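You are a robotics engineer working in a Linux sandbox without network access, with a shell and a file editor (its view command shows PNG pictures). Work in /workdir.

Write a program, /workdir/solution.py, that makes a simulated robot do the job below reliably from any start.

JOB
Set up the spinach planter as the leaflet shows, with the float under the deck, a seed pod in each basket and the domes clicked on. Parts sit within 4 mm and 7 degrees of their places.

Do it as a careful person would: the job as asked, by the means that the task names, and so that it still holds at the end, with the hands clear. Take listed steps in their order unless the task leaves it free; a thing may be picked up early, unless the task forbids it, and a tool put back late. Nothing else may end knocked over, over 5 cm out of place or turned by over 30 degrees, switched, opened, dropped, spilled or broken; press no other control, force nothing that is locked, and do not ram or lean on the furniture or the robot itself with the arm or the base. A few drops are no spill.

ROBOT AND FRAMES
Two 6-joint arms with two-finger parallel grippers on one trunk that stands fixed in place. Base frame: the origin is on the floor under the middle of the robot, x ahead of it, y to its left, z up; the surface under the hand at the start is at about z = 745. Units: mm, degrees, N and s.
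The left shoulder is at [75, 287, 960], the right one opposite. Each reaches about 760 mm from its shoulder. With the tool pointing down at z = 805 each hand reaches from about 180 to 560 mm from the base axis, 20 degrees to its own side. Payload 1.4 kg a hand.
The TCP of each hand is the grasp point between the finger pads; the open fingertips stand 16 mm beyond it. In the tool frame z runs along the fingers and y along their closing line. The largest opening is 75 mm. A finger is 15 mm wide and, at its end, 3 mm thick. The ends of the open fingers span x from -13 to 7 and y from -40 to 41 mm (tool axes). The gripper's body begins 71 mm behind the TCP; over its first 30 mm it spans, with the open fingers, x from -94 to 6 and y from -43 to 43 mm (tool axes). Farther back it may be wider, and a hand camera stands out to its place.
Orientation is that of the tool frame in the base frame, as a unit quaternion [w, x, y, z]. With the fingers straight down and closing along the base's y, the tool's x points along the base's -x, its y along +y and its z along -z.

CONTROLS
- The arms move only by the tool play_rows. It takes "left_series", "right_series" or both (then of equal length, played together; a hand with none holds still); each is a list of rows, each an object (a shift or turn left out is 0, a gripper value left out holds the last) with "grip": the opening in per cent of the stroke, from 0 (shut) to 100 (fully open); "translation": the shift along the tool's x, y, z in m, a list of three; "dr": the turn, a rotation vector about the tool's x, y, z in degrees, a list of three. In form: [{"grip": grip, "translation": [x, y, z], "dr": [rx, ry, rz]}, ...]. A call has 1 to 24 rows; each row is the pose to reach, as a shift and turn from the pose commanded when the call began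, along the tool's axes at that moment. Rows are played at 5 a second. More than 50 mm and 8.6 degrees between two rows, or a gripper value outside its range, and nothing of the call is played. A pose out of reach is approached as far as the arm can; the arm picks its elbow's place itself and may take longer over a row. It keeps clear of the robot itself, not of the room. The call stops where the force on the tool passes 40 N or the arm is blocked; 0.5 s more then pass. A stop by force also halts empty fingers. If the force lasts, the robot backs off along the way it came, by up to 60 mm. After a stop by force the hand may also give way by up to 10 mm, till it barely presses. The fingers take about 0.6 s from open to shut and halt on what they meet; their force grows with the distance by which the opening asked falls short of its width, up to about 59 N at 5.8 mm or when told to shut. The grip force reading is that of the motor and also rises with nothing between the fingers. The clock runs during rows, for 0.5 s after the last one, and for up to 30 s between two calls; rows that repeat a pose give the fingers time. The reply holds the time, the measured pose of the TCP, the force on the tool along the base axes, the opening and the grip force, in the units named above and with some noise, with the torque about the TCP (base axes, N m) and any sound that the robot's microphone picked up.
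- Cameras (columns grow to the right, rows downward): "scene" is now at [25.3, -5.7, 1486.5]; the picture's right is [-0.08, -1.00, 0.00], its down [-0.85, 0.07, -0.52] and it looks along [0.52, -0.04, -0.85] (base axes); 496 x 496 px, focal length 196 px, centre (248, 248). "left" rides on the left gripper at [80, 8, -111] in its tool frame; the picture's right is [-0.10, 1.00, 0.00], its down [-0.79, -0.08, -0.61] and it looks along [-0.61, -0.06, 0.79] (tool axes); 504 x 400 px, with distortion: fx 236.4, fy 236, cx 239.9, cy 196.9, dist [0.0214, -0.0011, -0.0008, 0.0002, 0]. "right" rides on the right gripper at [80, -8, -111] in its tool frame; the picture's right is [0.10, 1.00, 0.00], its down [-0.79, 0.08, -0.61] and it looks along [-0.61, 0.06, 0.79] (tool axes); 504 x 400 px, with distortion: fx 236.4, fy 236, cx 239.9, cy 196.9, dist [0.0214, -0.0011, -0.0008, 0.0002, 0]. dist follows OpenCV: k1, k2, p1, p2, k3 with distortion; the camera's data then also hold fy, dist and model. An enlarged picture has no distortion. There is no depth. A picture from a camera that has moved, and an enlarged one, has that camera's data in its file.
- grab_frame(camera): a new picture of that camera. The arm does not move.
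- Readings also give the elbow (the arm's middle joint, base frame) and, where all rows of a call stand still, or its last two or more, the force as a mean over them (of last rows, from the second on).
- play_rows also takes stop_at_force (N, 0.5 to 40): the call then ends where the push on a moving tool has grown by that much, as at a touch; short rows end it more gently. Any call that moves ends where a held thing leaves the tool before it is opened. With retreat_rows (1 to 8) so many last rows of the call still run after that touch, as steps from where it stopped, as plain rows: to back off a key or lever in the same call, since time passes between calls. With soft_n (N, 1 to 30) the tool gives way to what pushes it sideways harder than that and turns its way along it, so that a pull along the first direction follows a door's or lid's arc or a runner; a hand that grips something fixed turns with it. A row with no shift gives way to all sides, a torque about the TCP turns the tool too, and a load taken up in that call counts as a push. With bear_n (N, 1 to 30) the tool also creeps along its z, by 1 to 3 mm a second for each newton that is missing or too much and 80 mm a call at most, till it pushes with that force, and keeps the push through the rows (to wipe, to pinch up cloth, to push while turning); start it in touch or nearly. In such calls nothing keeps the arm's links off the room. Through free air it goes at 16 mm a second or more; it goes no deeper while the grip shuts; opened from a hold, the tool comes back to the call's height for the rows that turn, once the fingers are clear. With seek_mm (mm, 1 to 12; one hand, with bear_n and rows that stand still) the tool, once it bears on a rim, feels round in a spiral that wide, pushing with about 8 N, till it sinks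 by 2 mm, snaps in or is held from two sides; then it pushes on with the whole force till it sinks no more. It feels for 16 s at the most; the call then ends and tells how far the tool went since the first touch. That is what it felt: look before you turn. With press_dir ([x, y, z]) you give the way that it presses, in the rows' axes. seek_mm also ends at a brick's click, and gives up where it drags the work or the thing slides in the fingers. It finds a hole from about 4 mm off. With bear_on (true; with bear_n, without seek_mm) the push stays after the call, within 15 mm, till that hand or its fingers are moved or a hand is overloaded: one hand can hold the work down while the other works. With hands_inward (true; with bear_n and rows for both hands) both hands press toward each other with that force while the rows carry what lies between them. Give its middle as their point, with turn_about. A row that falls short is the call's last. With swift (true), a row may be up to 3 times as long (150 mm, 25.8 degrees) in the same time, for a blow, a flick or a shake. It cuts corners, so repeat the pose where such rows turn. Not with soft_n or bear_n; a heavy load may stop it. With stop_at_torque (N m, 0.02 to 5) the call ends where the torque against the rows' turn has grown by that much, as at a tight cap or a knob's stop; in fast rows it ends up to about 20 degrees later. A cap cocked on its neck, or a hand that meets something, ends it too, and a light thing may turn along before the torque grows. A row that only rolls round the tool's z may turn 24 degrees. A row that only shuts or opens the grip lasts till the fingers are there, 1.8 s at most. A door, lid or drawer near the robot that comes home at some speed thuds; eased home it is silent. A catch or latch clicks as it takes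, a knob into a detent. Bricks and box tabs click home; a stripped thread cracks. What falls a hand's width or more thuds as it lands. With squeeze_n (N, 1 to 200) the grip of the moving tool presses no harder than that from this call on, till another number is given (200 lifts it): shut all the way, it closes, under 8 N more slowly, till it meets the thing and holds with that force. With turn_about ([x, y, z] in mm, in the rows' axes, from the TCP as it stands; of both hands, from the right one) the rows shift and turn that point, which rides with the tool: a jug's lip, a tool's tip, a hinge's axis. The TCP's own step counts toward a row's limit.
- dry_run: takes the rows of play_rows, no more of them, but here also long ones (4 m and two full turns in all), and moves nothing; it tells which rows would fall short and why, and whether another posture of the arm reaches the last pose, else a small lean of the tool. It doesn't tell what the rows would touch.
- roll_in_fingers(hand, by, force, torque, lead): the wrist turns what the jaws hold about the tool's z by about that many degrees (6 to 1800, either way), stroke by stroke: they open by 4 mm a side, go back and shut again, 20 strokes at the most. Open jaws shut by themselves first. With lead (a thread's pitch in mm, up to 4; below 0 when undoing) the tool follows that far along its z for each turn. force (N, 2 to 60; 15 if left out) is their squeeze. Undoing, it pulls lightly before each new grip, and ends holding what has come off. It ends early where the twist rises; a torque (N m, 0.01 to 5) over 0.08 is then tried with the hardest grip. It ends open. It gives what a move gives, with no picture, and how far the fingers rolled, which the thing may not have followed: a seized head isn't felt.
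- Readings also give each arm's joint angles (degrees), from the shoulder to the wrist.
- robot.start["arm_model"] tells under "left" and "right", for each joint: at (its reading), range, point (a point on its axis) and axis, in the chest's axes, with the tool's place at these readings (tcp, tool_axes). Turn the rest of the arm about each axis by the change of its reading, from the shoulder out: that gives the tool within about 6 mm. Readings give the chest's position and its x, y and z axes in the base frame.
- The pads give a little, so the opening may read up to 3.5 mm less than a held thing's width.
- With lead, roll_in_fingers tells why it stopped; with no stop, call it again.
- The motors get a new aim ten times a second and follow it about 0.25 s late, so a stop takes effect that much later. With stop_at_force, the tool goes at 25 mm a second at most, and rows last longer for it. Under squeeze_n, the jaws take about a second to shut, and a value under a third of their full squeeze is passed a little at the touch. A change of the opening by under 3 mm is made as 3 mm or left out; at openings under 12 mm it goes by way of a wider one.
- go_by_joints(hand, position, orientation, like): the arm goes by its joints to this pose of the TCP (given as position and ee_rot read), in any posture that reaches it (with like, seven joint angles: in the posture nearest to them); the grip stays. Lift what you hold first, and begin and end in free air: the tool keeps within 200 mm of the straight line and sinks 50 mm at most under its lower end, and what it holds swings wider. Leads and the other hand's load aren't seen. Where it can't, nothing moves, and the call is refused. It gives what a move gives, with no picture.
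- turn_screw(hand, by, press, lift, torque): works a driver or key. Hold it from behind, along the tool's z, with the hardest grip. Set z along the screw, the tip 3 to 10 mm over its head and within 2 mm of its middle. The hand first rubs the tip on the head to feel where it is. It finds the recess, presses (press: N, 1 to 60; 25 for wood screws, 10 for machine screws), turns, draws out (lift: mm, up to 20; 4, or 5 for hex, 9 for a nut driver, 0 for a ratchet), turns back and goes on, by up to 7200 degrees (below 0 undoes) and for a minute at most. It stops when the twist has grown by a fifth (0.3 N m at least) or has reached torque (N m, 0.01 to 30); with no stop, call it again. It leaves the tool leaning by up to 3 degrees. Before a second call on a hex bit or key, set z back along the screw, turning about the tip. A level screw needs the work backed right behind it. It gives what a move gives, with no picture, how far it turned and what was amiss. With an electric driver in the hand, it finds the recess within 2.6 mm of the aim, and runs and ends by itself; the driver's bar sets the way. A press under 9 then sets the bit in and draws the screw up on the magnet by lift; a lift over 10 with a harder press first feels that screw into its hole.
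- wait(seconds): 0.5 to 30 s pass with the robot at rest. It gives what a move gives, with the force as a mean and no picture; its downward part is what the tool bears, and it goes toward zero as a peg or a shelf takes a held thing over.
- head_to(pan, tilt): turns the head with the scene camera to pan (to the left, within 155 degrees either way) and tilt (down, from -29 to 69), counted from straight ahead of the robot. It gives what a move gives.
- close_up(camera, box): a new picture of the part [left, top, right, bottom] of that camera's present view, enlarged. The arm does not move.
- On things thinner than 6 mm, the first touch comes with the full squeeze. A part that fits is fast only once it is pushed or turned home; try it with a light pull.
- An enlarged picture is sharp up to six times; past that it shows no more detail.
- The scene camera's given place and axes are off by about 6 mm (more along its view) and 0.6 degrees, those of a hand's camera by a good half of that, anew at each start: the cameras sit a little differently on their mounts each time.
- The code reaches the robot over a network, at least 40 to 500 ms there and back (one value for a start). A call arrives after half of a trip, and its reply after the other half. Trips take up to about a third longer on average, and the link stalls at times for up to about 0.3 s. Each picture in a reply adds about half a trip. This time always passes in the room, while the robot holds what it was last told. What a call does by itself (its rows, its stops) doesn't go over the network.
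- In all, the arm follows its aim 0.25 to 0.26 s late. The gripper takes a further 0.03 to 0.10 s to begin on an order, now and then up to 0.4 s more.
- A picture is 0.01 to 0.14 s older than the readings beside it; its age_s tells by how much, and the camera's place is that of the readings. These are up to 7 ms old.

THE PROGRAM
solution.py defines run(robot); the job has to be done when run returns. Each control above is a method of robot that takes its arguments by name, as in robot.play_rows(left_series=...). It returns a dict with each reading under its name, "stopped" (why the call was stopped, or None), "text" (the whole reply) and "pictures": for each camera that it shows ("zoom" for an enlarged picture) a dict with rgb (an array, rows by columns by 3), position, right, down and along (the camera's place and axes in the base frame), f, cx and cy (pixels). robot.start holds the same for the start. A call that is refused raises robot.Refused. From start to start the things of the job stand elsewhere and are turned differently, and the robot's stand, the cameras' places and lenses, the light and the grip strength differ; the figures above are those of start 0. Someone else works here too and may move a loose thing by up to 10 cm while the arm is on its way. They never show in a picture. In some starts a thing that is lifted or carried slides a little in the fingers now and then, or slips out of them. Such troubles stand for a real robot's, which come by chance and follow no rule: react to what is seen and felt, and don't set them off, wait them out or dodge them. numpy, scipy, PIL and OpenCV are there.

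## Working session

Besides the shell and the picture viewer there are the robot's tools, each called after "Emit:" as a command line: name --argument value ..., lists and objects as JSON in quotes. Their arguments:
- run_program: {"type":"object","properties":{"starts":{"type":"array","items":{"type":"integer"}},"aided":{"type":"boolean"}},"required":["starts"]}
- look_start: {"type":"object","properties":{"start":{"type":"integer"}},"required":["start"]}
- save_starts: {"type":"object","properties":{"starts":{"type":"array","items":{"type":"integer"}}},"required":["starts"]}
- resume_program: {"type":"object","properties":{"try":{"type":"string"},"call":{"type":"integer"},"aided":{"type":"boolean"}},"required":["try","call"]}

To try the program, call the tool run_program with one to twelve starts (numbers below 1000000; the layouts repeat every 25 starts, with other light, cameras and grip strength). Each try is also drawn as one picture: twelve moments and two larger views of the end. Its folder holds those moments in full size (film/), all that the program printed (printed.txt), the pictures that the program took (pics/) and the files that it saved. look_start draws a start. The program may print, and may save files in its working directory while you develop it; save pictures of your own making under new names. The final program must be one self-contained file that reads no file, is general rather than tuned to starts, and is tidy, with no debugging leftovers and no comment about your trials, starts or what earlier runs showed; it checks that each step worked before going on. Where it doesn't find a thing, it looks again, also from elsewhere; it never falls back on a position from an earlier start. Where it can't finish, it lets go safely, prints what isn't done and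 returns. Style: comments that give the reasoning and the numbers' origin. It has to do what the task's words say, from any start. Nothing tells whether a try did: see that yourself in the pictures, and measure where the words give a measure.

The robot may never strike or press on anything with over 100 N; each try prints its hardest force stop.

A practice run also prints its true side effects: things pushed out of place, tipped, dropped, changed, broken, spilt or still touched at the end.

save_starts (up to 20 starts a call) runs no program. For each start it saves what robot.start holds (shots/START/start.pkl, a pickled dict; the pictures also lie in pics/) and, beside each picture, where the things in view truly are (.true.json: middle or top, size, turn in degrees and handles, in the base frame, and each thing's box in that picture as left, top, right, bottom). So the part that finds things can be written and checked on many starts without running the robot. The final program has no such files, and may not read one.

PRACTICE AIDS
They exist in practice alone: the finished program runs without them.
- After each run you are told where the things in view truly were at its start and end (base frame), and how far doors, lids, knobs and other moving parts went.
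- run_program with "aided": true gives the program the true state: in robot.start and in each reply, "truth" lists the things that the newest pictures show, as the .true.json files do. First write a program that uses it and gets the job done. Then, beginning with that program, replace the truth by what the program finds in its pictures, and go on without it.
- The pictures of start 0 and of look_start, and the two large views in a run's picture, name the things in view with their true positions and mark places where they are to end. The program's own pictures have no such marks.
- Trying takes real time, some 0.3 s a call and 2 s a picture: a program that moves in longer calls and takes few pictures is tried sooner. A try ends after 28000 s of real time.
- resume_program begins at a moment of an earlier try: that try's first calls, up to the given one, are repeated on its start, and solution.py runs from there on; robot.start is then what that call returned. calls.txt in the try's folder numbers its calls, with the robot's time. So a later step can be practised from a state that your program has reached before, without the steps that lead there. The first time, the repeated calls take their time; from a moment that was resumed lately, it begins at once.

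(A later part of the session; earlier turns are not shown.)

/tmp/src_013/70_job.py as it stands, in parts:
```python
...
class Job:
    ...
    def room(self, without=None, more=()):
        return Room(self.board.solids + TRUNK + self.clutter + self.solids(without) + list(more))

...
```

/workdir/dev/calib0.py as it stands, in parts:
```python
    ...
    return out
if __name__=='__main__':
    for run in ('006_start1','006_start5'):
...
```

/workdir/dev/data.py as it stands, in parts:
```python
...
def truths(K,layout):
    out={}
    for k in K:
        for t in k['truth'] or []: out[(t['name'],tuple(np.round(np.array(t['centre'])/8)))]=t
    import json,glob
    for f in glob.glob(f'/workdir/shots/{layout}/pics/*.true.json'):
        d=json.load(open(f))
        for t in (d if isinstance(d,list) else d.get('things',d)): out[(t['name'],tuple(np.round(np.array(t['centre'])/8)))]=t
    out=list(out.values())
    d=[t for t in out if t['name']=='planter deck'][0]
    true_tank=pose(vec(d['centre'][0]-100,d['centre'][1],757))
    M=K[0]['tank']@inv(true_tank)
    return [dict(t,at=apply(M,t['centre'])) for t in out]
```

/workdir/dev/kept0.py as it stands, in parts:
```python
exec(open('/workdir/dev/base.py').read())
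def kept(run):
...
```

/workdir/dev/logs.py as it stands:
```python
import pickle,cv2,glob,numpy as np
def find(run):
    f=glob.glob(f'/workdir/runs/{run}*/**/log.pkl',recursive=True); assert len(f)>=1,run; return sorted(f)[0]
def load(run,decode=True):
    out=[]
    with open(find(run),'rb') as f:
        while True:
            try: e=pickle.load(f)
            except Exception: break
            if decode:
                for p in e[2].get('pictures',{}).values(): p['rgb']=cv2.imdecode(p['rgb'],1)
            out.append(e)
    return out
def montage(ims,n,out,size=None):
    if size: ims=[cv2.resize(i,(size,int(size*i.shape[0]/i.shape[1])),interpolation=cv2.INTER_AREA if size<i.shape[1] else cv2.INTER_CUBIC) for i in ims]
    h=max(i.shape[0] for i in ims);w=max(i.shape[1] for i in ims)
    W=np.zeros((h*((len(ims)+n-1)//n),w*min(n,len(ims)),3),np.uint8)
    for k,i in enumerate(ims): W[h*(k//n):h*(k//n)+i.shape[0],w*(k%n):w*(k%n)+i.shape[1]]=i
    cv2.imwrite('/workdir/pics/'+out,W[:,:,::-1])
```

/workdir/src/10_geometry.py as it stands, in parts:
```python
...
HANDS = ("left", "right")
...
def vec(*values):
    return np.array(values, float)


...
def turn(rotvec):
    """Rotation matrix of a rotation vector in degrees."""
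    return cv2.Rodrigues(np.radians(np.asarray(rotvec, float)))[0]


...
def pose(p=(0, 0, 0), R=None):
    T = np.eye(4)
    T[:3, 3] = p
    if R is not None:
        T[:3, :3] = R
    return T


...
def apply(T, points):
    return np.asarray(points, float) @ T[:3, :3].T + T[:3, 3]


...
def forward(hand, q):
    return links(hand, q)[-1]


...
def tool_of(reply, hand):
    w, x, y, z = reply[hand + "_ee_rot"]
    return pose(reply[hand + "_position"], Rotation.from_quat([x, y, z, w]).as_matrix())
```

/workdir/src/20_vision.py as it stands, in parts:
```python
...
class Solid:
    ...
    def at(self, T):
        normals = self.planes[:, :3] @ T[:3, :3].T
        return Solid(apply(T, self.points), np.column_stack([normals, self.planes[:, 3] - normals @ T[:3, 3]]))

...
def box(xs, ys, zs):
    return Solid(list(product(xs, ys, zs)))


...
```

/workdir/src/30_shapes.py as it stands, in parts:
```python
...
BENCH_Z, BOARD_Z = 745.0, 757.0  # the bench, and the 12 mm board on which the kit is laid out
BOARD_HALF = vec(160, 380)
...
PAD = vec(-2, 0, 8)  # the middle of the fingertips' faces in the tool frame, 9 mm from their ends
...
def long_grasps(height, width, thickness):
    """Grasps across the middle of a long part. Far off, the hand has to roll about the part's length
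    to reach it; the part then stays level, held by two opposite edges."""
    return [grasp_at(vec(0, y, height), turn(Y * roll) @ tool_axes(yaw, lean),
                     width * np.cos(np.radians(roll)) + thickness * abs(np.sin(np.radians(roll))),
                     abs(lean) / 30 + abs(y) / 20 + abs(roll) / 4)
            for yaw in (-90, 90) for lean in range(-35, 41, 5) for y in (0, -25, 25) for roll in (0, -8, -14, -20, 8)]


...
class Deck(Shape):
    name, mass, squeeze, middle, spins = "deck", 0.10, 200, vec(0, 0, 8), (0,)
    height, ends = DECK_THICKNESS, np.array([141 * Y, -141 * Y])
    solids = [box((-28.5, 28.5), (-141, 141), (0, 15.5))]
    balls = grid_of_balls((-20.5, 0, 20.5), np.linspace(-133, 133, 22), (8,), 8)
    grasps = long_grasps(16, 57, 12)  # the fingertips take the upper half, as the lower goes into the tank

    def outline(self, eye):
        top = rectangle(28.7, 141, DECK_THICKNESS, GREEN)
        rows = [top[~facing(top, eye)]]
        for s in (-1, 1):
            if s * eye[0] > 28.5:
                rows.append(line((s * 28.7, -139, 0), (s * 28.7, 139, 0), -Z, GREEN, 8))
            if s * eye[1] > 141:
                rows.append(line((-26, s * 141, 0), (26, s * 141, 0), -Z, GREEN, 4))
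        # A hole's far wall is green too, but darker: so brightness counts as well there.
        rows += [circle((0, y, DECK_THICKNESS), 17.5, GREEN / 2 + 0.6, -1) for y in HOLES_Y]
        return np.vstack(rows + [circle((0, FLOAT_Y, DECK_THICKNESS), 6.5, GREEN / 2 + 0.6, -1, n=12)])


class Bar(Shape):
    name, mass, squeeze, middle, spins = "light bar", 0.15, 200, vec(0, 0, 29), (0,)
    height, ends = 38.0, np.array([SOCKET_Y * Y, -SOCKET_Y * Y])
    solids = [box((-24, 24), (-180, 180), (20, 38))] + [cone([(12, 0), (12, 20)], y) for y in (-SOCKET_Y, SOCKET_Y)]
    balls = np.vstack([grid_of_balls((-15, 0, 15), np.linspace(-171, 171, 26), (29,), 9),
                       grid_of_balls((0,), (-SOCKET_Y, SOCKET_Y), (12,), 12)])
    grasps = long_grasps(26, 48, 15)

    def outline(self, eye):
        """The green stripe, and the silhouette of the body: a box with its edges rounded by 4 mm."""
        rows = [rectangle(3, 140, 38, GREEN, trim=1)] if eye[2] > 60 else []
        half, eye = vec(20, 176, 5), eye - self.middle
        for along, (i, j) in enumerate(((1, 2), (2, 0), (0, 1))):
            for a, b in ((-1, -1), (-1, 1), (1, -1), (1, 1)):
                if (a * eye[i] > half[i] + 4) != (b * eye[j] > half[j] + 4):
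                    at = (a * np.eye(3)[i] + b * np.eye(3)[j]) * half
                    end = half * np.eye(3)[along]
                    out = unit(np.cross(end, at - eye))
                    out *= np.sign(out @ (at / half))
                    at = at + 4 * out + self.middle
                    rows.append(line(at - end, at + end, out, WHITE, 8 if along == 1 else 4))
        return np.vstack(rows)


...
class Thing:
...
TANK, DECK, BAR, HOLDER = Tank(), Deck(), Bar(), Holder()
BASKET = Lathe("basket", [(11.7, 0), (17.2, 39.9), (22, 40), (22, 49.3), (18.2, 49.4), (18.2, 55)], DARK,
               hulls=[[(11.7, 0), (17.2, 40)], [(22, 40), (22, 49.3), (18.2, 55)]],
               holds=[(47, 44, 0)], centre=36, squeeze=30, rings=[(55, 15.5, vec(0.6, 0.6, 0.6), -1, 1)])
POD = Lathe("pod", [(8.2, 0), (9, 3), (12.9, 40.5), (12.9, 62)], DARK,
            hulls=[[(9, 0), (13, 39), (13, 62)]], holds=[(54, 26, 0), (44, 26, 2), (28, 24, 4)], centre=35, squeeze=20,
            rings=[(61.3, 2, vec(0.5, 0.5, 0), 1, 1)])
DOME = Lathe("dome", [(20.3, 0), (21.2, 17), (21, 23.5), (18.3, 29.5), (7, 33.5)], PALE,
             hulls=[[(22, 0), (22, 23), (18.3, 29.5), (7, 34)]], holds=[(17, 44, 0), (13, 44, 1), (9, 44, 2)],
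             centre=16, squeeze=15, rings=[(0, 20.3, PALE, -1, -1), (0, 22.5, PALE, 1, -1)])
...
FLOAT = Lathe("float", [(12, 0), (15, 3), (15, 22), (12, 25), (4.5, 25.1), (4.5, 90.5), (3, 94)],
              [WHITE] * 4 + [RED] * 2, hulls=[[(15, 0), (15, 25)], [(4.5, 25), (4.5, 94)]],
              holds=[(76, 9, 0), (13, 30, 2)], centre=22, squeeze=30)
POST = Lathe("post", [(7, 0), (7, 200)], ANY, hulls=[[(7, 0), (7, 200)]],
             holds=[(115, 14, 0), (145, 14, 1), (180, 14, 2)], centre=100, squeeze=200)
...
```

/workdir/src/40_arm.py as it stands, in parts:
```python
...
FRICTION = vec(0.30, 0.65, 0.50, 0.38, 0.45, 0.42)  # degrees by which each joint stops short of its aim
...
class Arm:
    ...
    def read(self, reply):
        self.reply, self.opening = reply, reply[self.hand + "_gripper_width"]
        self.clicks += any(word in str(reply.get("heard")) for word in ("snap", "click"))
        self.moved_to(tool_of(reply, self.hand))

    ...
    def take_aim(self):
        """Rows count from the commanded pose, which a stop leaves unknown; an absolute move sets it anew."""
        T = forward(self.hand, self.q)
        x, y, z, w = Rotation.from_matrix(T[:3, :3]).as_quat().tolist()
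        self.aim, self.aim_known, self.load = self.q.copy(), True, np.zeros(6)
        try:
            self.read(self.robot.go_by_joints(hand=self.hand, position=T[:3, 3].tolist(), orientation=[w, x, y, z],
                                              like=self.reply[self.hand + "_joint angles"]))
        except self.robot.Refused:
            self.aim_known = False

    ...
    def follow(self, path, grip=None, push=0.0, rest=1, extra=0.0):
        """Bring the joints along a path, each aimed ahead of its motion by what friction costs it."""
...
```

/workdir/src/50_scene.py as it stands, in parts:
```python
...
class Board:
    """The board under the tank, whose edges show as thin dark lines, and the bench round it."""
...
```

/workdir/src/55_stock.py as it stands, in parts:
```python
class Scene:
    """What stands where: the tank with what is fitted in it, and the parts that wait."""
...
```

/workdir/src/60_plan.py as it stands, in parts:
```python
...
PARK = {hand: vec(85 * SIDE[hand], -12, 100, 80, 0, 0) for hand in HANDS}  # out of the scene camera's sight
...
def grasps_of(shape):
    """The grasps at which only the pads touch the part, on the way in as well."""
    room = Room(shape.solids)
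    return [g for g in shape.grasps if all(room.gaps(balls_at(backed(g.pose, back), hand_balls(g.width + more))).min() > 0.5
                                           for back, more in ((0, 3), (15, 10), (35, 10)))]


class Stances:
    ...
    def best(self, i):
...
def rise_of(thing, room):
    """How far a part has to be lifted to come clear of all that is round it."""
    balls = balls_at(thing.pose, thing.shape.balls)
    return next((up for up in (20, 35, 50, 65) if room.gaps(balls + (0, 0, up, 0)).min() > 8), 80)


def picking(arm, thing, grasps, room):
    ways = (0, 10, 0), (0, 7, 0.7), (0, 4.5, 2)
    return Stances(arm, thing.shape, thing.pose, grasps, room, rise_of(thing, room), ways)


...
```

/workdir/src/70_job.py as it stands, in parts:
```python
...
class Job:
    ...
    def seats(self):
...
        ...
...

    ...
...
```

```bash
                if slack(q) > 2 and scene.room().gaps(arm.balls(q, 75)).min() > 20:
                    self.travel(arm, q, 75)
                    new = [thing for thing, quality in scene.search(arm.look())
                           if quality > 0.6 and all(norm(thing.middle - middle) > 22 for middle in known)]
                    for thing in new:
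                        scene.merge(thing)
                    if any(thing.shape is shape for thing in new):
                        return

    def pick(self, seat):
        shape = seat.shape
        arm, thing, grasp, stance = self.plan(seat, self.candidates(shape))
        self.letdowns.append(thing.middle)
        # The hand camera is best at placing the part from close to the posture in which it is taken.
        for _ in range(3):
            self.travel(arm, arm.solve(backed(stance.tool, STANDOFF)), stance.opening)
            arm, thing, grasp, stance = self.plan(seat, [self.find_again(arm, thing)])
            step = gap(arm.tool, backed(stance.tool, STANDOFF))
            if norm(step[:3]) < 20 and norm(step[3:]) < 18:
                break
        else:
            self.travel(arm, arm.solve(backed(stance.tool, STANDOFF)), stance.opening)
        arm.glide(backed(stance.tool, STANDOFF - 10), backed(stance.tool, 32), grip=stance.opening)
        self.still_there(arm, thing)
        self.take(arm, shape, grasp, stance.tool)
        self.origin = thing.pose
        self.scene.loose.remove(thing)
        arm.glide(shifted(stance.tool, rise_of(thing, self.scene.room()) * Z), speed=8)
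        self.letdowns.pop()
        return arm

    def take(self, arm, shape, grasp, tool):
        """Go in and shut the fingers on a part for which `tool` is the right pose."""
        arm.glide(tool, speed=8)
        note("reach", gap(tool @ pose(PAD), arm.tool @ pose(PAD)))  # dev
        if norm(apply(arm.tool, PAD) - apply(tool, PAD)) > 8:
            raise Trouble(f"the fingers met something on their way to the {shape.name}")
        arm.settle(tool, PAD, vec(2, 2, 1.5, 2, 2, 1 if shape in (DECK, BAR) else 2), 3)
        arm.grip(0, squeeze_n=shape.squeeze)
        note("grip", gap(tool @ pose(PAD), arm.tool @ pose(PAD)), "width", arm.opening, round(grasp.width))  # dev
        if not -6 < arm.opening - grasp.width < 4:
            raise Trouble(f"the fingers closed to {arm.opening:.0f} mm on the {shape.name}")
        # The pads centre the part between them and square it; along their faces it stays as it stood.
        off = gap(pose(PAD), inv(arm.tool) @ tool @ pose(PAD)) * (1, 0, 1, 0, 1, 0)
        arm.held = Thing(shape, nudged(pose(PAD), off) @ pose(-PAD) @ inv(grasp.pose))
        arm.held_doubt = np.linalg.inv(spread_about(pose(PAD), arm.held.pose, (1, 0.5, 1), (1, 1.5, 1)))

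    def hand_over(self, giver, seat):
        """Pass the held part to the other hand, over the board behind the tank."""
        scene, taker, shape = self.scene, self.arms[OTHER[giver.hand]], seat.shape
        place = placing(taker, seat, scene.tank, grasps_of(shape), scene.room())
        first = Grasp(inv(giver.held.pose), giver.opening, 0)
        tool, grasp = meeting(giver, taker, second_grasps(first, place), scene.room(), apply(scene.tank, (110, 0, 180)))
        self.travel(giver, giver.solve(tool))
        self.glance_at_held(giver)
        tool = giver.tool @ giver.held.pose @ grasp.pose
        note("meet", tool[:3, 3], giver.q, taker.solve(tool), "hold", apply(grasp.pose, PAD), round(angle(grasp.pose[:3, 2], -Z)))  # dev
        self.travel(taker, taker.solve(backed(tool, STANDOFF)), grasp.width + 18, park_other=False)
        taker.glide(backed(tool, 30))
        self.take(taker, shape, grasp, tool)
        taker.held_doubt = 4 * taker.held_doubt
        giver.held = None
        giver.grip(first.width + 14)
        giver.glide(backed(giver.tool, 50))
        self.park(giver)
        return taker

    # -- placing ------------------------------------------------------------
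    def orient(self, arm, seat):
        """Choose which way the held part is to face in its seat, as round ones may face any way.

        Returns the height and the opening at which to let go, or None if the hand cannot get there.
        """
        scene, held = self.scene, arm.held
        stance = placing(arm, seat, scene.tank, [Grasp(inv(held.pose), arm.opening + 1, 0)], scene.room()).best(0)
        if stance.tool is None:
            return None
        T = inv(scene.tank @ seat.pose) @ stance.tool @ held.pose
        arm.held = Thing(held.shape, held.pose @ pose(R=T[:3, :3].T))
        return T[2, 3], stance.opening

    def tool_for(self, arm, T):
        """The tool's pose that puts the held part at T in the tank's frame."""
        return self.scene.tank @ T @ inv(arm.held.pose)

    def lookout(self, arm, seat):
        """A posture beside the seat at which the held part shows against wood; rather behind the tank,
        where a part that slips out stays on the bench."""
        options, room, assembly = [], self.scene.room(), self.scene.assembly()
        for aside, up in product((60, 80, 105, -60, -80, 0), (HOVER, HOVER + 20)):
            tool = self.tool_for(arm, shifted(seat.gates[0], (aside, 0, up)))
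            q = arm.roughly(tool)
            if slack(q) > 2 and room.gaps(arm.balls(q, arm.opening)).min() > 10:
                eye, points = apply(tool, arm.mount[:3, 3]), apply(tool @ arm.held.pose, arm.held.shape.balls[:, :3])
                behind = np.any([solid.hides(eye, 3 * points - 2 * eye) for solid in assembly], 0).mean()
                options.append((4 * behind + abs(aside) / 100 + (aside < 0) + up / 50 + strain(q) / 2, tool))
        return arm.solve(min(options, key=lambda o: o[0])[1] if options else self.tool_for(arm, shifted(seat.gates[0], HOVER * Z)))

    def miss(self, arm, T):
        """By how much the ends of the held part lie beside and above where pose T has them."""
        ends = arm.held.shape.ends
        off = apply(inv(self.scene.tank) @ arm.tool @ arm.held.pose, ends) - apply(T, ends)
        return np.hypot(off[:, 0], off[:, 1]).max(), off[:, 2].max()

    def lower(self, arm, T):
        """The soft arm stops short where the part catches; a long part swings in the fingers instead."""
        arm.glide(self.tool_for(arm, T), speed=6)
        if arm.held.shape in (DECK, BAR):
            self.oversee(arm)
        note("lower", np.round(self.miss(arm, T), 1), arm.reply[arm.hand + "_force"], off_truth(arm.held.shape, arm.tool @ arm.held.pose))  # dev
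        if self.miss(arm, T)[1] > 5:
            raise Caught(f"the {arm.held.shape.name} stopped {self.miss(arm, T)[1]:.0f} mm short")

    def line_up(self, arm, seat, gate):
        long = seat.shape in (DECK, BAR)
        tolerance = vec(seat.play / 2, seat.play / 2, 2, 0.6 if long else 1, 1, 0.3 if long else 5)
        for _ in range(3):
            arm.settle(self.tool_for(arm, gate), arm.held.pose[:3, 3], tolerance)
            moved = self.oversee(arm)
            note("lined", np.round(self.miss(arm, gate), 1), round(moved, 1))  # dev
            if moved > 8:
                raise Trouble("the tank has been moved")
            if self.miss(arm, gate)[0] < 0.7 * seat.play:
                return

    def place(self, arm, seat, aside):
        if not self.orient(arm, seat):
            if not isinstance(seat.shape, Lathe):
                raise Trouble(f"the {seat.shape.name} sits askew in the fingers")
            arm = self.hand_over(arm, seat)
            self.orient(arm, seat)
        self.travel(arm, self.lookout(arm, seat))
        self.glance_at_held(arm)
        self.oversee(arm)
        way = self.orient(arm, seat)
        if not way:
            raise Trouble(f"the {seat.shape.name} sits askew in the fingers")
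        note("place", "q", arm.q.round(), way)  # dev
        gates = [shifted(gate, aside) for gate in seat.gates]
        self.travel(arm, arm.solve(self.tool_for(arm, shifted(gates[0], HOVER * Z))), margin=8)
        arm.glide(self.tool_for(arm, gates[0]), speed=8)
        self.line_up(arm, seat, gates[0])
        for above, gate in zip(gates, gates[1:]):
            self.lower(arm, shifted(above, (gate - above)[2, 3] * Z))
            self.line_up(arm, seat, gate)
        self.lower(arm, shifted(gates[-1], ((seat.pose - gates[-1])[2, 3] + way[0]) * Z))
        self.let_go(arm, way[1])
        return arm

    def let_go(self, arm, opening):
        arm.held = None
        arm.grip(opening)
        arm.glide(backed(arm.tool, STANDOFF))

    def click_home(self, seat):
        """Press a dome down with shut fingertips till it clicks. That takes about 15 N."""
        scene, top = self.scene, seat.shape.height * Z
        # At a lean of 10 degrees the push runs through the wrist's axis. The lower corner of the tips touches.
        tips = [grasp_at(top, tool_axes(0, lean), 0, abs(lean - 10) / 15, vec(4, 0, 17)) for lean in range(5, 41, 5)]
        room = scene.room()
        choices = [(tip.cost + stances.best(i).cost, arm, stances.best(i).tool) for arm in self.arms.values()
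                   for stances in [Stances(arm, DOME, scene.tank @ seat.pose, tips, room, 20, [(3, 0, 0)])] for i, tip in enumerate(tips)]
        _, arm, tool = min(choices, key=lambda choice: choice[0])
        if tool is None:
            raise Trouble("no way to press the dome")
        tool, tip = inv(scene.tank) @ shifted(tool, -3 * Z), vec(4, 0, 17)
        self.travel(arm, arm.solve(scene.tank @ shifted(tool, 25 * Z)), 0)
        if self.oversee(arm) > 8:
            raise Trouble("the tank has been moved")
        tool, clicks = scene.tank @ tool, arm.clicks
        arm.glide(shifted(tool, 6 * Z), speed=8)
        arm.settle(shifted(tool, 6 * Z), tip, vec(1.5, 1.5, 2, 3, 3, 5))
        arm.glide(shifted(tool, -4 * Z), speed=5)
        note("touch", arm.hand, arm.q.round(), gap(tool @ pose(tip), arm.tool @ pose(tip)))  # dev
        q = arm.solve(shifted(tool, -2 * Z))
        for forces in ((4, 8, 12, 15), (18,), (21,), (24,), (27,)):
            arm.follow([q] * len(forces), push=forces, contact=tip)
            note("push", forces[-1], gap(tool @ pose(tip), arm.tool @ pose(tip)), arm.reply[arm.hand + "_force"], off_truth(seat.shape, scene.tank @ seat.pose))  # dev
            if arm.clicks > clicks:
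                break
        arm.follow([q] * 3, push=np.array([2, 1, 0]) * forces[-1] / 3, contact=tip, rest=0)
        arm.glide(shifted(tool, 25 * Z))
        return arm.clicks > clicks

    # -- when things go wrong -----------------------------------------------
    def draw_back(self):
        """Free the hands: empty ones back along the fingers, one that holds a part upwards."""
        for arm in sorted(self.arms.values(), key=lambda arm: bool(arm.held)):
            if abs(arm.q - PARK[arm.hand]).max() > 3:
                if not arm.held and arm.opening > 3 and arm.reply[arm.hand + "_gripper_force"] > 4:
                    arm.grip(arm.opening + 14)
                up = rise_of(Thing(arm.held.shape, arm.tool @ arm.held.pose), self.scene.room()) if arm.held else 0
                goals = [shifted(arm.tool, up * Z)] * bool(up) + [backed(arm.tool, mm) for mm in (50, 25)]
                for goal in [goal for goal in goals if slack(arm.roughly(goal)) > 0][:1]:
                    arm.glide(goal, speed=8)

    def put_down(self, arm):
        """Set the held part back where it came from, or on the nearest free spot of the board."""
        scene, shape, room = self.scene, arm.held.shape, self.scene.room()
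        axes = [self.origin[:3, :3]] if shape in (DECK, BAR) else [
            turn(Z * yaw) @ turn(Y * tilt) for tilt in POSTURES[shape][shape is POST:] for yaw in range(0, 360, 45 if tilt % 180 else 360)]
        spots = apply(scene.board.pose, [(x, y, 0) for x in range(-90, 131, 55) for y in range(-330, 331, 55)])
        poses = [pose(spot - R @ shape.middle * (1, 1, 0) - (shape.balls[:, :3] @ R[2] - shape.balls[:, 3]).min() * Z, R)
                 for spot in sorted(spots, key=lambda spot: norm(spot - self.origin[:3, 3])) for R in axes]
        for T in [self.origin] + poses:
            if room.gaps(balls_at(T, shape.balls))[2:].min() > (2 if T is self.origin else 25):
                spot = Seat(shape, inv(scene.tank) @ T, [inv(scene.tank) @ shifted(T, 15 * Z)], 5, (2, 5, 8))
                way = self.orient(arm, spot)
                if way:
                    self.travel(arm, arm.solve(self.tool_for(arm, shifted(spot.gates[0], HOVER * Z))))
                    arm.glide(self.tool_for(arm, shifted(spot.pose, way[0] * Z)), speed=6)
                    return self.let_go(arm, way[1])
        raise Trouble(f"no free spot for the {shape.name}")

    # -- the leaflet's steps ------------------------------------------------
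    def seats(self):
        """The seats in the leaflet's order. Each is worked out from how the parts before it have come to sit."""
        def seat(shape, T, heights, play, drops):
            return Seat(shape, T, [shifted(T, height * Z) for height in heights], play, drops)

        def fitted(shape):
            return [thing.pose for thing in self.scene.fitted if thing.shape is shape]

        yield seat(FLOAT, pose((0, FLOAT_Y, FLOOR_Z)), (70, 16), 2.5, (2, 4, 7))
        # The deck goes over the float's rod first, wherever that stands, and then into the tank's rim.
        rod = apply(fitted(FLOAT)[0], FLOAT.height * Z) - FLOAT_Y * Y
        gates = [pose(rod + 4 * Z), pose((0, 0, TANK_HEIGHT + 4))]
        yield Seat(DECK, pose(LEDGE_Z * Z), gates, 1.4, (2, 4, 6))
        # Each arm fills the row from its far end, so that it need not reach over what is there.
        holes = [level(fitted(DECK)[0] @ pose(y * Y), 0) for y in HOLES_Y]
        for T in holes[::-1]:
            yield seat(BASKET, shifted(T, BASKET_Z * Z), (44,), 4, (3, 5, 7, 9))
        for T in holes[::-1]:
            yield seat(POD, shifted(T, POD_Z * Z), (55,), 4, (4, 7, 10, 13, 17, 22))
        for T in holes:
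            yield seat(DOME, shifted(T, DOME_Z * Z), (22, 10), 2, (1, 3))
        for y in (SOCKET_Y, -SOCKET_Y):
            yield seat(POST, pose((0, y, POST_Z)), (55,), 1.5, (2, 5))
        left, right = (apply(T, POST.height * Z) for T in fitted(POST))
        yield seat(BAR, pose((left + right) / 2 * (1, 1, 0) + BAR_Z * Z, turn(Z * (heading(left - right) - 90))), (25,), 1.5, (5,))

    def carrier(self):
        return next((arm for arm in self.arms.values() if arm.held), None)

    def fill(self, seat):
        """Bring a part into its seat and see that it is there, taking what happens as it comes."""
        caught, failures = 0, 0
        for _ in range(ATTEMPTS):
            try:
                if self.carrier() and failures >= 4:
                    self.put_down(self.carrier())
                else:
                    self.place(self.carrier() or self.pick(seat), seat, seat.play * DITHER[caught % len(DITHER)])
                    if seat.shape is DOME and not self.click_home(seat):
                        raise Trouble("the dome did not click")
            except Trouble as trouble:
                print(f"{trouble}; trying again")
                caught, failures = caught + isinstance(trouble, Caught), failures + 1
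                self.draw_back()
            if not self.carrier():
                failures = 0
                if self.take_stock(seat):
                    return
        raise Trouble(f"a {seat.shape.name} is still not in its place")


def run(robot):
    job = Job(robot)
    dev_start(job) or job.prepare()
    for k, seat in enumerate(job.seats()):
        if dev_skip(job, k, seat):  # dev
            continue  # dev
        job.fill(seat)
        dev_after(job, k, seat)  # dev
    print("done")
P
python3 - <<'P'
def sub(f, a, b):
    s=open(f).read(); assert s.count(a)>=1,(f,a); open(f,'w').write(s.replace(a,b,1))
f='/workdir/src/40_arm.py'
sub(f,'''        self.errors, self.covariance = ERRORS[:, 0].copy(), np.diag(ERRORS[:, 1] ** 2)
        self.sightings = []
''','''        self.forget()
''')
sub(f,'''    # -- the true pose ------------------------------------------------------
''','''    # -- the true pose ------------------------------------------------------
    def forget(self):
        self.errors, self.covariance, self.sightings = ERRORS[:, 0].copy(), np.diag(ERRORS[:, 1] ** 2), []

''')
sub(f,'''        """The same as solids, for the other arm to avoid."""
        frames, hand = self.frames(self.angles), hand_solids(self.opening) + HAND_BACK
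''','''        """The arm and its hand as solids."""
        frames, hand = self.frames(self.angles), hand_solids(self.opening) + HAND_BACK
''')
sub(f,"[solid.at(frames[6]) for solid in hand + (self.held.solids if self.held else [])]\n","""[solid.at(self.tool) for solid in hand]

    def burden(self):
        return placed(self.held.shape, self.tool @ self.held.pose) if self.held else []
""")
sub(f,'''    def bearing(self, q, push):
        """What the soft joints' aim needs on top, to carry the load and to push down with `push` N."""
        point, weight = (apply(self.held.pose, self.held.shape.middle), 9.81 * self.held.shape.mass) if self.held else (PAD, 0)
''','''    def bearing(self, q, push):
        """What the soft joints' aim needs on top, to carry the load or to push down with the fingertips."""
        point, weight = (self.held.middle, 9.81 * self.held.shape.mass) if self.held else (TIP, 0)
''')
f='/workdir/src/30_shapes.py'
sub(f,"\n\n# A way to hold","\nTIP = vec(4, 0, 17)  # their corner that touches when they lean\n\n# A way to hold")
f='/workdir/src/70_job.py'
s=open(f).read().replace(", contact=tip","").replace("abs(lean - 10) / 15, vec(4, 0, 17))","abs(lean - 10) / 15, TIP)").replace("tool, tip = inv(scene.tank) @ shifted(tool, -3 * Z), vec(4, 0, 17)","tool = inv(scene.tank) @ shifted(tool, -3 * Z)").replace("pose(tip)","pose(TIP)").replace("6 * Z), tip,","6 * Z), TIP,")
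s=s.replace("more=other.solids())","more=other.solids() + other.burden())")
s=s.replace('''        held = placed(arm.held.shape, arm.tool @ arm.held.pose) if arm.held else []
        view = self.scene.tank_view(np.vstack([solid.points for solid in held] + [arm.tool[:3, 3]]))
        view.blockers = arm.solids() + held
''','''        view = self.scene.tank_view(np.vstack([solid.points for solid in arm.burden()] + [arm.tool[:3, 3]]))
        view.blockers = arm.solids() + arm.burden()
''')
open(f,'w').write(s)
f='/workdir/src/55_stock.py'
sub(f,"        waiting = [apply(self.last_seen[shape], shape.balls[:, :3]) for shape in (DECK, BAR) if shape in self.wanted]\n","")
sub(f,"wide = self.head.look(np.vstack([T[:3, 3], self.tank[:3, 3]])[:, None] + corners((-170, -300, 0), (170, 300, 60)))","wide = self.head.look(np.vstack([at[:3, 3] + corners((-170, -300, 0), (170, 300, 60)) for at in (T, self.tank)]))")
P
cat > dev/harness.py <<'P'

# ---- development only: log every call for replay ----
import pickle as _pk, traceback as _tb, time as _time
np.set_printoptions(precision=1, suppress=True, linewidth=220)
_NAMES = {'net basket': 'basket', 'spinach seed pod': 'pod', 'grow dome': 'dome', 'water float': 'float', 'lamp post': 'post',
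          'planter deck': 'deck', 'grow light bar': 'light bar', 'planter tank': 'tank'}
_D = {}
_SH = {s.name: s for s in (DECK, BAR, BASKET, POD, DOME, FLOAT, POST)}
def _pack(r):
    r = dict(r)
    r['pictures'] = {c: dict(p, rgb=cv2.imencode('.png', p['rgb'], [cv2.IMWRITE_PNG_COMPRESSION, 1])[1]) for c, p in r.get('pictures', {}).items()}
    return r
class _Logged:
    def __init__(s, robot):
        s._r = robot; s.start = robot.start; s.Refused = robot.Refused
        if _STATE: s.start = dict(robot.start, pictures={h: robot.grab_frame(camera=h)['pictures'][h] for h in HANDS})
        s._f = open('log.pkl', 'wb'); _pk.dump(('start', {}, _pack(robot.start)), s._f); s.n = 0; s.truth = robot.start.get('truth'); s.last = None
    def __getattr__(s, name):
        f = getattr(s._r, name)
        def call(**k):
            s.n += 1
            try: r = f(**k)
            except s.Refused as e:
                _pk.dump((name, k, {'refused': str(e)}), s._f); s._f.flush(); note('REFUSED', name, e); raise
            _pk.dump((name, k, _pack(r)), s._f); s._f.flush()
            s.truth = r.get('truth', s.truth)
            if r.get('heard') or r.get('stopped'): note('HEARD', r.get('heard'), r.get('stopped'))
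            for a in _D['job'].arms.values() if s.truth and 'M' in _D else ():
                if a.held and name == 'play_rows':
                    q = inverse(a.hand, tool_of(r, a.hand)); T = a.model(q); t, c = _nearest(a.held.shape, T @ a.held.pose)
                    if t:
                        now = np.r_[apply(inv(T) @ _D['M'], t['centre'])]
                        if s.last is not None and s.last[0] is a and s.last[2] == s.n - 1 and norm(now - s.last[1]) > 2.2: note('SLIDE', a.held.shape.name, now - s.last[1], t['centre'], t['tilt'])
                        s.last = a, now, s.n
                elif a.held and s.last: s.last = s.last[0], s.last[1], s.n
            return r
        return call
def note(*a):
    _D['out'].write('[%d] %s\n' % (_D['R'].n, ' '.join(str(x) for x in a).replace('array', ''))); _D['out'].flush()
def keep(tag, view, shape, T, arm=None):
    sc = _D.get('scene')
    _pk.dump(dict(n=_D['R'].n, tag=tag, pose=view.pose, shape=shape.name, T=T, tool=arm and arm.tool, opening=arm and arm.opening, M=_D.get('M'),
                  blockers=[(s.points, s.planes) for s in view.blockers], fingers=[(s.points, s.planes) for s in view.fingers], tank=sc and sc.tank, board=sc and hasattr(sc, 'board') and sc.board.pose,
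                  held=arm and arm.held and arm.held.pose, doubt=arm and arm.held_doubt, fitted=sc and [(t.shape.name, t.pose) for t in sc.fitted]), _D['keep']); _D['keep'].flush()
def _truths(name):
    return [t for t in _D['R'].truth or [] if _NAMES.get(t['name'], t['name']) == name or name in t['name']]
def dev_frame(sc):
    _D['scene'] = sc
    d = _truths('deck')
    if d: _D['true_tank'] = pose(vec(d[0]['centre'][0] - 100, d[0]['centre'][1], 757)); _D['M'] = sc.tank @ inv(_D['true_tank'])
def _nearest(shape, T):
    c = apply(T, (0, 0, {TANK: 35}.get(shape) or shape.height / 2))
    ts = _truths(shape.name)
    if not ts or 'M' not in _D: return None, c
    return min(ts, key=lambda t: norm(apply(_D['M'], t['centre']) - c)), c
def off_truth(shape, T):
    t, c = _nearest(shape, T)
    head = '%s@%s t%.0f' % (shape.name, c.round(), angle(T[:3, 2], Z))
    return head if t is None else head + ' ERR %s t%s' % (c - apply(_D['M'], t['centre']), t.get('tilt'))
def in_tank(shape, T):
    t, c = _nearest(shape, T)
    return None if t is None else (apply(inv(_D['scene'].tank) @ _D['M'], t['centre']), t.get('tilt'), t.get('yaw'))
def dev_seated(shape, T):
    t, c = _nearest(shape, T)
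    if t is None: return True
    d = c - apply(_D['M'], t['centre'])
    return norm(d[:2]) < 4 and abs(d[2]) < (4 if shape is not BAR else 12) and t['tilt'] < 7
def dev_after(job, k, seat): pass
_STATE = None
_ONLY = None
def dev_skip(job, k, seat):
    if _STATE and k < _D['k']: return True
    if _ONLY and not _ONLY(job, k, seat): return True
    sc = job.scene; th = lambda t: (t.shape.name, t.pose)
    st = dict(k=k, n=_D['R'].n + _D.get('n0', 0), tank=sc.tank, loose=[th(t) for t in sc.loose], fitted=[th(t) for t in sc.fitted], holder=sc.holder.pose, board=sc.board.pose,
              clutter=[s.points for s in sc.clutter], M=_D.get('M'), true_tank=_D.get('true_tank'), correction=sc.head.correction, wanted=[s.name for s in sc.wanted],
              last_seen={s.name: T for s, T in sc.last_seen.items()},
              arms={h: {n: getattr(a, n) for n in ('errors', 'covariance', 'aim', 'load', 'base_angle', 'mount', 'q')} for h, a in job.arms.items()})
    _pk.dump(st, open('state%02d.pkl' % k, 'wb'))
    note('=====', k, seat.shape.name, 'cpu', round(_time.process_time()))
def dev_start(job):
    _D['job'] = job
    if not _STATE: return False
    import base64
    st = _pk.loads(base64.b64decode(_STATE)); S = _SH
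    sc = job.scene = Scene.__new__(Scene)
    _D.update(scene=sc, k=st['k'], n0=st['n'] + 2, true_tank=st['true_tank'])
    if st['M'] is not None: _D['M'] = st['M']
    sc.tank = st['tank']; sc.loose = [Thing(S[n], T) for n, T in st['loose']]; sc.fitted = [Thing(S[n], T) for n, T in st['fitted']]
    sc.holder = Thing(HOLDER, st['holder']); sc.clutter = [Solid(p) for p in st['clutter']]
    sc.wanted = [S[n] for n in st['wanted']]; sc.last_seen = {S[n]: T for n, T in st['last_seen'].items()}
    sc.board = Board.__new__(Board); sc.board.pose = st['board']
    sc.board.solids = [box((0, 2000), (-2000, 2000), (0, BENCH_Z)), box(*zip(-BOARD_HALF, BOARD_HALF), (-20, 0)).at(sc.board.pose)]
    sc.head = Head.__new__(Head); sc.head.robot = job.robot; sc.head.correction = st['correction']
    sc.head.whole = View(job.robot.grab_frame(camera='scene')['pictures']['scene']); sc.head.whole.pose = st['correction'] @ sc.head.whole.given
    for h, a in job.arms.items(): a.__dict__.update(st['arms'][h])
    return True
_run = run
def run(robot):
    import builtins
    _D.update(out=open('out.txt', 'w'), keep=open('keep.pkl', 'wb'), R=_Logged(robot)); lines = []
    def _print(*a):
        lines.append(' '.join(str(x) for x in a)); note('PRINT', lines[-1])
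    globals()['print'] = _print
    try: _run(_D['R'])
    except Exception: _print(_tb.format_exc()[-500:])
    builtins.print('\n'.join(lines)[-600:])
P
./build.sh dev
```

```text
2199 solution.py
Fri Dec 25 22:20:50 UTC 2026
```

```bash
cd /workdir && cat > dev/mock.py <<'P'
exec(open('/workdir/dev/base.py').read())
import json,time
np.set_printoptions(precision=1,suppress=True,linewidth=200)
VERB=False; LOG=[]
def note(*a):
    if VERB or a[0] in('plan','meet','route','touch','place'): LOG.append(' '.join(str(x) for x in a).replace('array',''))
def keep(*a): pass
def off_truth(*a): return ''
SH={'net basket':BASKET,'spinach seed pod':POD,'grow dome':DOME,'water float':FLOAT,'lamp post':POST,'planter deck':DECK,'grow light bar':BAR}
class Mock:
    class Refused(Exception): pass
    def __init__(s,layout):
        s.start=pickle.load(open(f'/workdir/shots/{layout}/start.pkl','rb')); s.T={h:tool_of(s.start,h) for h in HANDS}; s.w={h:75 for h in HANDS}; s.f={h:0 for h in HANDS}; s.width=0; s.calls=0; s.rows=0
    def reply(s):
        r={'stopped':None,'text':'click','heard':'snap'}; s.calls+=1
        for h in HANDS:
            x,y,z,w=Rotation.from_matrix(s.T[h][:3,:3]).as_quat()
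            r.update({h+'_position':s.T[h][:3,3],h+'_ee_rot':[w,x,y,z],h+'_gripper_width':s.w[h],h+'_gripper_force':s.f[h],h+'_force':[0,0,0],h+'_joint angles':[0]*7})
        return r
    def go_by_joints(s,**k): return s.reply()
    def play_rows(s,**k):
        for h in HANDS:
            if h+'_series' in k:
                a=s.job.arms[h]; s.rows+=len(k[h+'_series']); row=k[h+'_series'][-1]
                s.T[h]=forward(h,np.clip(a.q,a.aim-a.load-FRICTION,a.aim-a.load+FRICTION))
                if 'grip' in row: s.w[h]=s.width if 'squeeze_n' in k else row['grip']*.75; s.f[h]=50*('squeeze_n' in k)
        return s.reply()
def layout_things(layout):
    out={}
    for f in glob.glob(f'/workdir/shots/{layout}/pics/*.true.json'):
        for t in json.load(open(f))['things']: out[(t['name'],tuple(t['centre']))]=t
    return list(out.values())
def make(layout,seed=0):
    rng=np.random.default_rng(seed); R=Mock(layout); job=Job(R); R.job=job; ts=layout_things(layout); sc=job.scene=Scene.__new__(Scene)
    d=[t for t in ts if t['name']=='planter deck'][0]; sc.tank=pose((d['centre'][0]-100,d['centre'][1],757)); sc.fitted=[]
    sc.board=Board.__new__(Board); sc.board.pose=sc.tank@pose((90,0,0))
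    sc.board.solids=[box((0,2000),(-2000,2000),(0,BENCH_Z)),box(*zip(-BOARD_HALF,BOARD_HALF),(-20,0)).at(sc.board.pose)]
    sc.clutter=[box((275,480),(-150,150),(-12,340)).at(sc.tank)]
    sc.holder=Thing(HOLDER,sc.tank@pose((200,-285,0))); sc.loose=[Thing(POST,sc.holder.pose@T) for T in HOLDER.holes]
    for t in ts:
        sh=SH.get(t['name'])
        if sh in (DECK,BAR): sc.loose.append(Thing(sh,pose((t['centre'][0],t['centre'][1],t['foot_top_z'][0]))))
        elif sh not in (None,POST):
            Rm=turn(Z*(rng.uniform(0,360) if not 10<t['tilt']<30 else -90))@turn(Y*t['tilt']); T=pose(vec(*t['centre'])-Rm@(sh.height/2*Z),Rm)
            sc.loose.append(Thing(sh,T))
    for h,a in job.arms.items(): a.follow([PARK[h]])
    job.find_again=lambda arm,t:t; job.still_there=job.glance_at_held=lambda *a:None; job.oversee=lambda a:0
    def survey(seat):
        if any('TROUBLE' in l for l in LOG): raise KeyError
        sc.fitted.append(Thing(seat.shape,seat.pose)); return True
    sc.survey=survey
    return R,job
WIDTH={BASKET:43,POD:25,DOME:43,FLOAT:8,POST:13,DECK:56,BAR:47}
if __name__=='__main__':
  _print=print
  def print(*a): LOG.append('TROUBLE '+str(a))
  V='-v' in sys.argv
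  for layout in [int(a) for a in sys.argv[1:] if a!='-v']:
    R,job=make(layout); _print('layout',layout,job.scene.tank[:3,3]); t0=time.time()
    for seat in job.seats():
        LOG=[]; R.width=WIDTH[seat.shape]
        if not any(t.shape is seat.shape for t in job.scene.loose): job.scene.fitted.append(Thing(seat.shape,seat.pose)); continue
        try: job.fill(seat)
        except (Trouble,KeyError) as e:
            LOG.append('FAILED'); job.scene.fitted.append(Thing(seat.shape,seat.pose))
            for a in job.arms.values(): a.held=None
        if V or any('TROUBLE' in l or 'meet' in l for l in LOG): _print('  ',seat.shape.name,*[l[:170] for l in LOG[1:] if V or 'TROUBLE' in l or 'meet' in l][:5 if not V else 20],sep='\n      ' if V else ' | ')
    _print(R.calls,R.rows,round(time.time()-t0))
P
(python3 dev/mock.py 0 1 2 3 4 5 6 > /tmp/m1.txt 2>&1 &  python3 dev/mock.py 7 8 9 10 11 12 > /tmp/m2.txt 2>&1; wait); cat /tmp/m1.txt /tmp/m2.txt | cut -c1-260
```

```text
layout 0 [366. -30. 757.]
269 2084 73
layout 1 [366.  70. 757.]
260 2023 51
layout 2 [ 316. -130.  757.]
   | dome | meet [ 433.4 -117.9  940.3] [  2.1  17.1 137.1 -37.9 -55.3  57.5] [-30.7  60.7  54.1  47.8  65.2 -97.8] hold [-0.  0. 17.] 40
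280 2138 125
layout 3 [416.  70. 757.]
   | dome | meet [533.8  86.9 942.5] [ 21.9  64.6  69.1 -46.2 -67.4  80.7] [-7.  39.  86.6 15.9 77.4 62.4] hold [-0.  0. 17.] 10
292 2340 79
layout 4 [ 316. -130.  757.]
268 2051 116
layout 5 [416. -80. 757.]
   | basket | meet [530.6 -99.8 939.1] [-23.1  62.5  70.8 -44.7  66.1 -60.8] [  7.8  29.8 100.6   5.4 -66.2 -75.3] hold [-0.  0. 47.] 20
288 2238 87
layout 6 [366.  70. 757.]
   | basket | meet [479.7  54.5 936.9] [-25.5  17.7 103.1  15.2  14.1  14. ] [ 23.1  50.6  71.   16.1 -61.9  46.9] hold [-0.5 -1.9 49.3] 40
279 2199 39
layout 7 [416.  70. 757.]
   | dome | meet [528.4  86.3 936.9] [ 22.   64.6  70.1 -46.2 -68.2  80.7] [-7.2 37.7 91.2  8.5 77.1 57.4] hold [-0.  0. 17.] 10
282 2181 83
layout 8 [416. -30. 757.]
   | light bar
265 2128 65
layout 9 [416. -80. 757.]
   | float | TROUBLE ('the fingers closed to 8 mm on the float; trying again',)
266 2077 71
layout 10 [366.  20. 757.]
267 2083 73
layout 11 [ 316. -130.  757.]
   | float | TROUBLE ('the fingers closed to 8 mm on the float; trying again',)
262 1978 94
layout 12 [316. -80. 757.]
261 1939 133
```

```bash
cd /workdir && cat > /tmp/r.py <<'P'
exec(open('/workdir/dev/mock.py').read().split("if __name__")[0])
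import cProfile,pstats
for layout in (8,9,3):
  R,job=make(layout); sc=job.scene; bar=[t for t in sc.loose if t.shape is BAR][0]; print(bar.pose[:3,3],sc.tank[:3,3])
  for h,arm in job.arms.items():
    g=grasps_of(BAR); p=picking(arm,bar,g,sc.room(without=[bar])); ok=[i for i in range(len(g)) if np.isfinite(p.bounds[i].min())]
    print(h,len(g),len(ok),sum(np.isfinite(p.best(i).cost) for i in ok),rise_of(bar,sc.room(without=[bar])))
R,job=make(4)
pr=cProfile.Profile(); pr.enable()
for seat in job.seats():
    R.width=WIDTH[seat.shape]
    if not any(t.shape is seat.shape for t in job.scene.loose): job.scene.fitted.append(Thing(seat.shape,seat.pose)); continue
    job.fill(seat)
pr.disable(); pstats.Stats(pr).sort_stats('cumtime').print_stats(22)
P
python3 /tmp/r.py 2>&1 | cut -c1-150 | grep -v '^$'
```

```text
[611. -30. 757.] [416. -30. 757.]
left 126 0 0 20
right 126 0 0 20
[611. -80. 757.] [416. -80. 757.]
left 126 0 0 20
right 126 2 2 20
[611.  70. 757.] [416.  70. 757.]
left 126 2 2 20
right 126 0 0 20
         22189918 function calls (22189102 primitive calls) in 51.085 seconds
   Ordered by: cumulative time
   List reduced from 341 to 22 due to restriction <22>
   ncalls  tottime  percall  cumtime  percall filename:lineno(function)
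       16    0.000    0.000   51.105    3.194 /workdir/src/70_job.py:452(fill)
       16    0.002    0.000   46.102    2.881 /workdir/src/70_job.py:217(pick)
       33    0.002    0.000   43.225    1.310 /workdir/src/70_job.py:160(plan)
     1683    0.371    0.000   43.174    0.026 /workdir/src/60_plan.py:48(best)
    39643    0.380    0.000   42.512    0.001 /workdir/src/60_plan.py:63(crowding)
       98    0.007    0.000   42.179    0.430 /workdir/src/60_plan.py:90(best_grasp)
    61276    5.927    0.000   22.871    0.000 /workdir/src/20_vision.py:116(gaps)
    44596    0.170    0.000   16.750    0.000 /workdir/src/40_arm.py:123(balls)
    61276   16.567    0.000   16.567    0.000 {method 'reduceat' of 'numpy.ufunc' objects}
    89260    0.342    0.000   10.948    0.000 /workdir/src/40_arm.py:116(frames)
    44596    0.350    0.000   10.159    0.000 /workdir/src/40_arm.py:119(link_balls)
   107792    2.072    0.000    9.774    0.000 /workdir/src/10_geometry.py:113(links)
   890256    0.983    0.000    6.234    0.000 /workdir/src/10_geometry.py:34(turn)
       68    0.010    0.000    5.390    0.079 /workdir/src/70_job.py:25(travel)
   890256    5.085    0.000    5.085    0.000 {Rodrigues}
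    40711    0.240    0.000    4.443    0.000 /workdir/src/40_arm.py:95(roughly)
       68    0.178    0.003    4.036    0.059 /workdir/src/60_plan.py:150(route)
  1193509    1.509    0.000    3.962    0.000 /workdir/src/10_geometry.py:55(pose)
   130669    0.314    0.000    3.715    0.000 /workdir/src/40_arm.py:70(footing)
      297    0.008    0.000    3.391    0.011 /workdir/src/60_plan.py:166(clear)
       16    0.001    0.000    3.325    0.208 /workdir/src/70_job.py:333(place)
   262009    0.458    0.000    2.924    0.000 /workdir/src/30_shapes.py:273(balls_at)
```

```bash
cd /workdir && sed -i 's/long_grasps(26, 48, 15)/long_grasps(27, 48, 18)/; s/long_grasps(16, 57, 12)/long_grasps(16, 57, 16)/; s/for roll in (0, -8, -14, -20, 8)\]/for roll in (0, -7, -13, -19, -25, -31)]/' src/30_shapes.py && cat > /tmp/r.py <<'P'
exec(open('/workdir/dev/mock.py').read().split("if __name__")[0])
def desc(g): 
    R=g.pose[:3,:3]; return (int(round(np.degrees(np.arcsin(abs(R[2,1]))))), int(round(np.degrees(np.arcsin(-R[2,0])))), int(apply(g.pose,PAD)[1].round()))
for sh in (BAR,DECK):
  D=[desc(g) for g in grasps_of(sh)]; print(sh.name,len(D),{r:sorted(set(l for rr,l,y in D if rr==r)) for r in set(d[0] for d in D)})
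for layout in (8,9,3,0,1):
  R,job=make(layout); sc=job.scene; bar=[t for t in sc.loose if t.shape is BAR][0]; print(bar.pose[:3,3],sc.tank[:3,3])
  for h,arm in job.arms.items():
    g=grasps_of(BAR); p=picking(arm,bar,g,sc.room(without=[bar])); ok=[i for i in range(len(g)) if np.isfinite(p.best(i).cost)]
    print(h,len(ok),[(desc(g[i]),round(float(p.best(i).cost),1)) for i in sorted(ok,key=lambda i:p.best(i).cost+g[i].cost)[:4]])
P
python3 /tmp/r.py 2>&1 | cut -c1-400
```

```text
light bar 234 {0: [-30, -25, -20, -15, -10, -5, 0, 5, 10, 15, 20, 25, 30, 35, 40], 7: [-25, -20, -15, -10, -5, 0, 5, 10, 15, 20, 25, 30, 35, 40], 13: [-5, 0, 10, 29, 34, 39], 19: [-5, 0, 5], 25: [0]}
deck 192 {0: [-35, -30, -25, -20, -15, -10, -5, 0, 5, 10, 15, 20, 25, 30, 35, 40], 7: [-35, -30, -25, -20, -15, -10, -5, 0, 5, 10, 15, 20, 25, 30, 35, 40]}
[611. -30. 757.] [416. -30. 757.]
left 2 [((13, 39, 25), 3.0), ((19, -5, 25), 5.0)]
right 19 [((13, 34, 0), 2.6), ((13, 39, 0), 2.5), ((13, 29, 0), 3.0), ((13, -5, -25), 3.1)]
[611. -80. 757.] [416. -80. 757.]
left 0 []
right 41 [((7, -25, 0), 2.3), ((13, -5, 0), 1.9), ((7, 40, 0), 2.6), ((7, -20, -25), 2.1)]
[611.  70. 757.] [416.  70. 757.]
left 33 [((7, -25, 0), 2.5), ((13, -5, 0), 2.2), ((7, 40, 0), 2.7), ((7, -20, 25), 2.2)]
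right 0 []
[580.  -3. 757.] [366. -30. 757.]
left 27 [((7, 40, 0), 2.1), ((7, -20, 0), 2.9), ((7, -25, 0), 2.8), ((7, 35, 0), 2.5)]
right 31 [((7, -20, 0), 2.7), ((7, 40, 0), 2.1), ((7, 35, 0), 2.3), ((0, -30, -25), 3.0)]
[561.  70. 757.] [366.  70. 757.]
left 112 [((0, -15, 0), 1.3), ((0, -20, 0), 1.2), ((0, -25, 0), 1.3), ((0, -30, 0), 1.4)]
right 11 [((7, 40, 0), 2.7), ((7, 35, -25), 2.5), ((13, 34, 0), 2.5), ((13, 39, 0), 2.6)]
```

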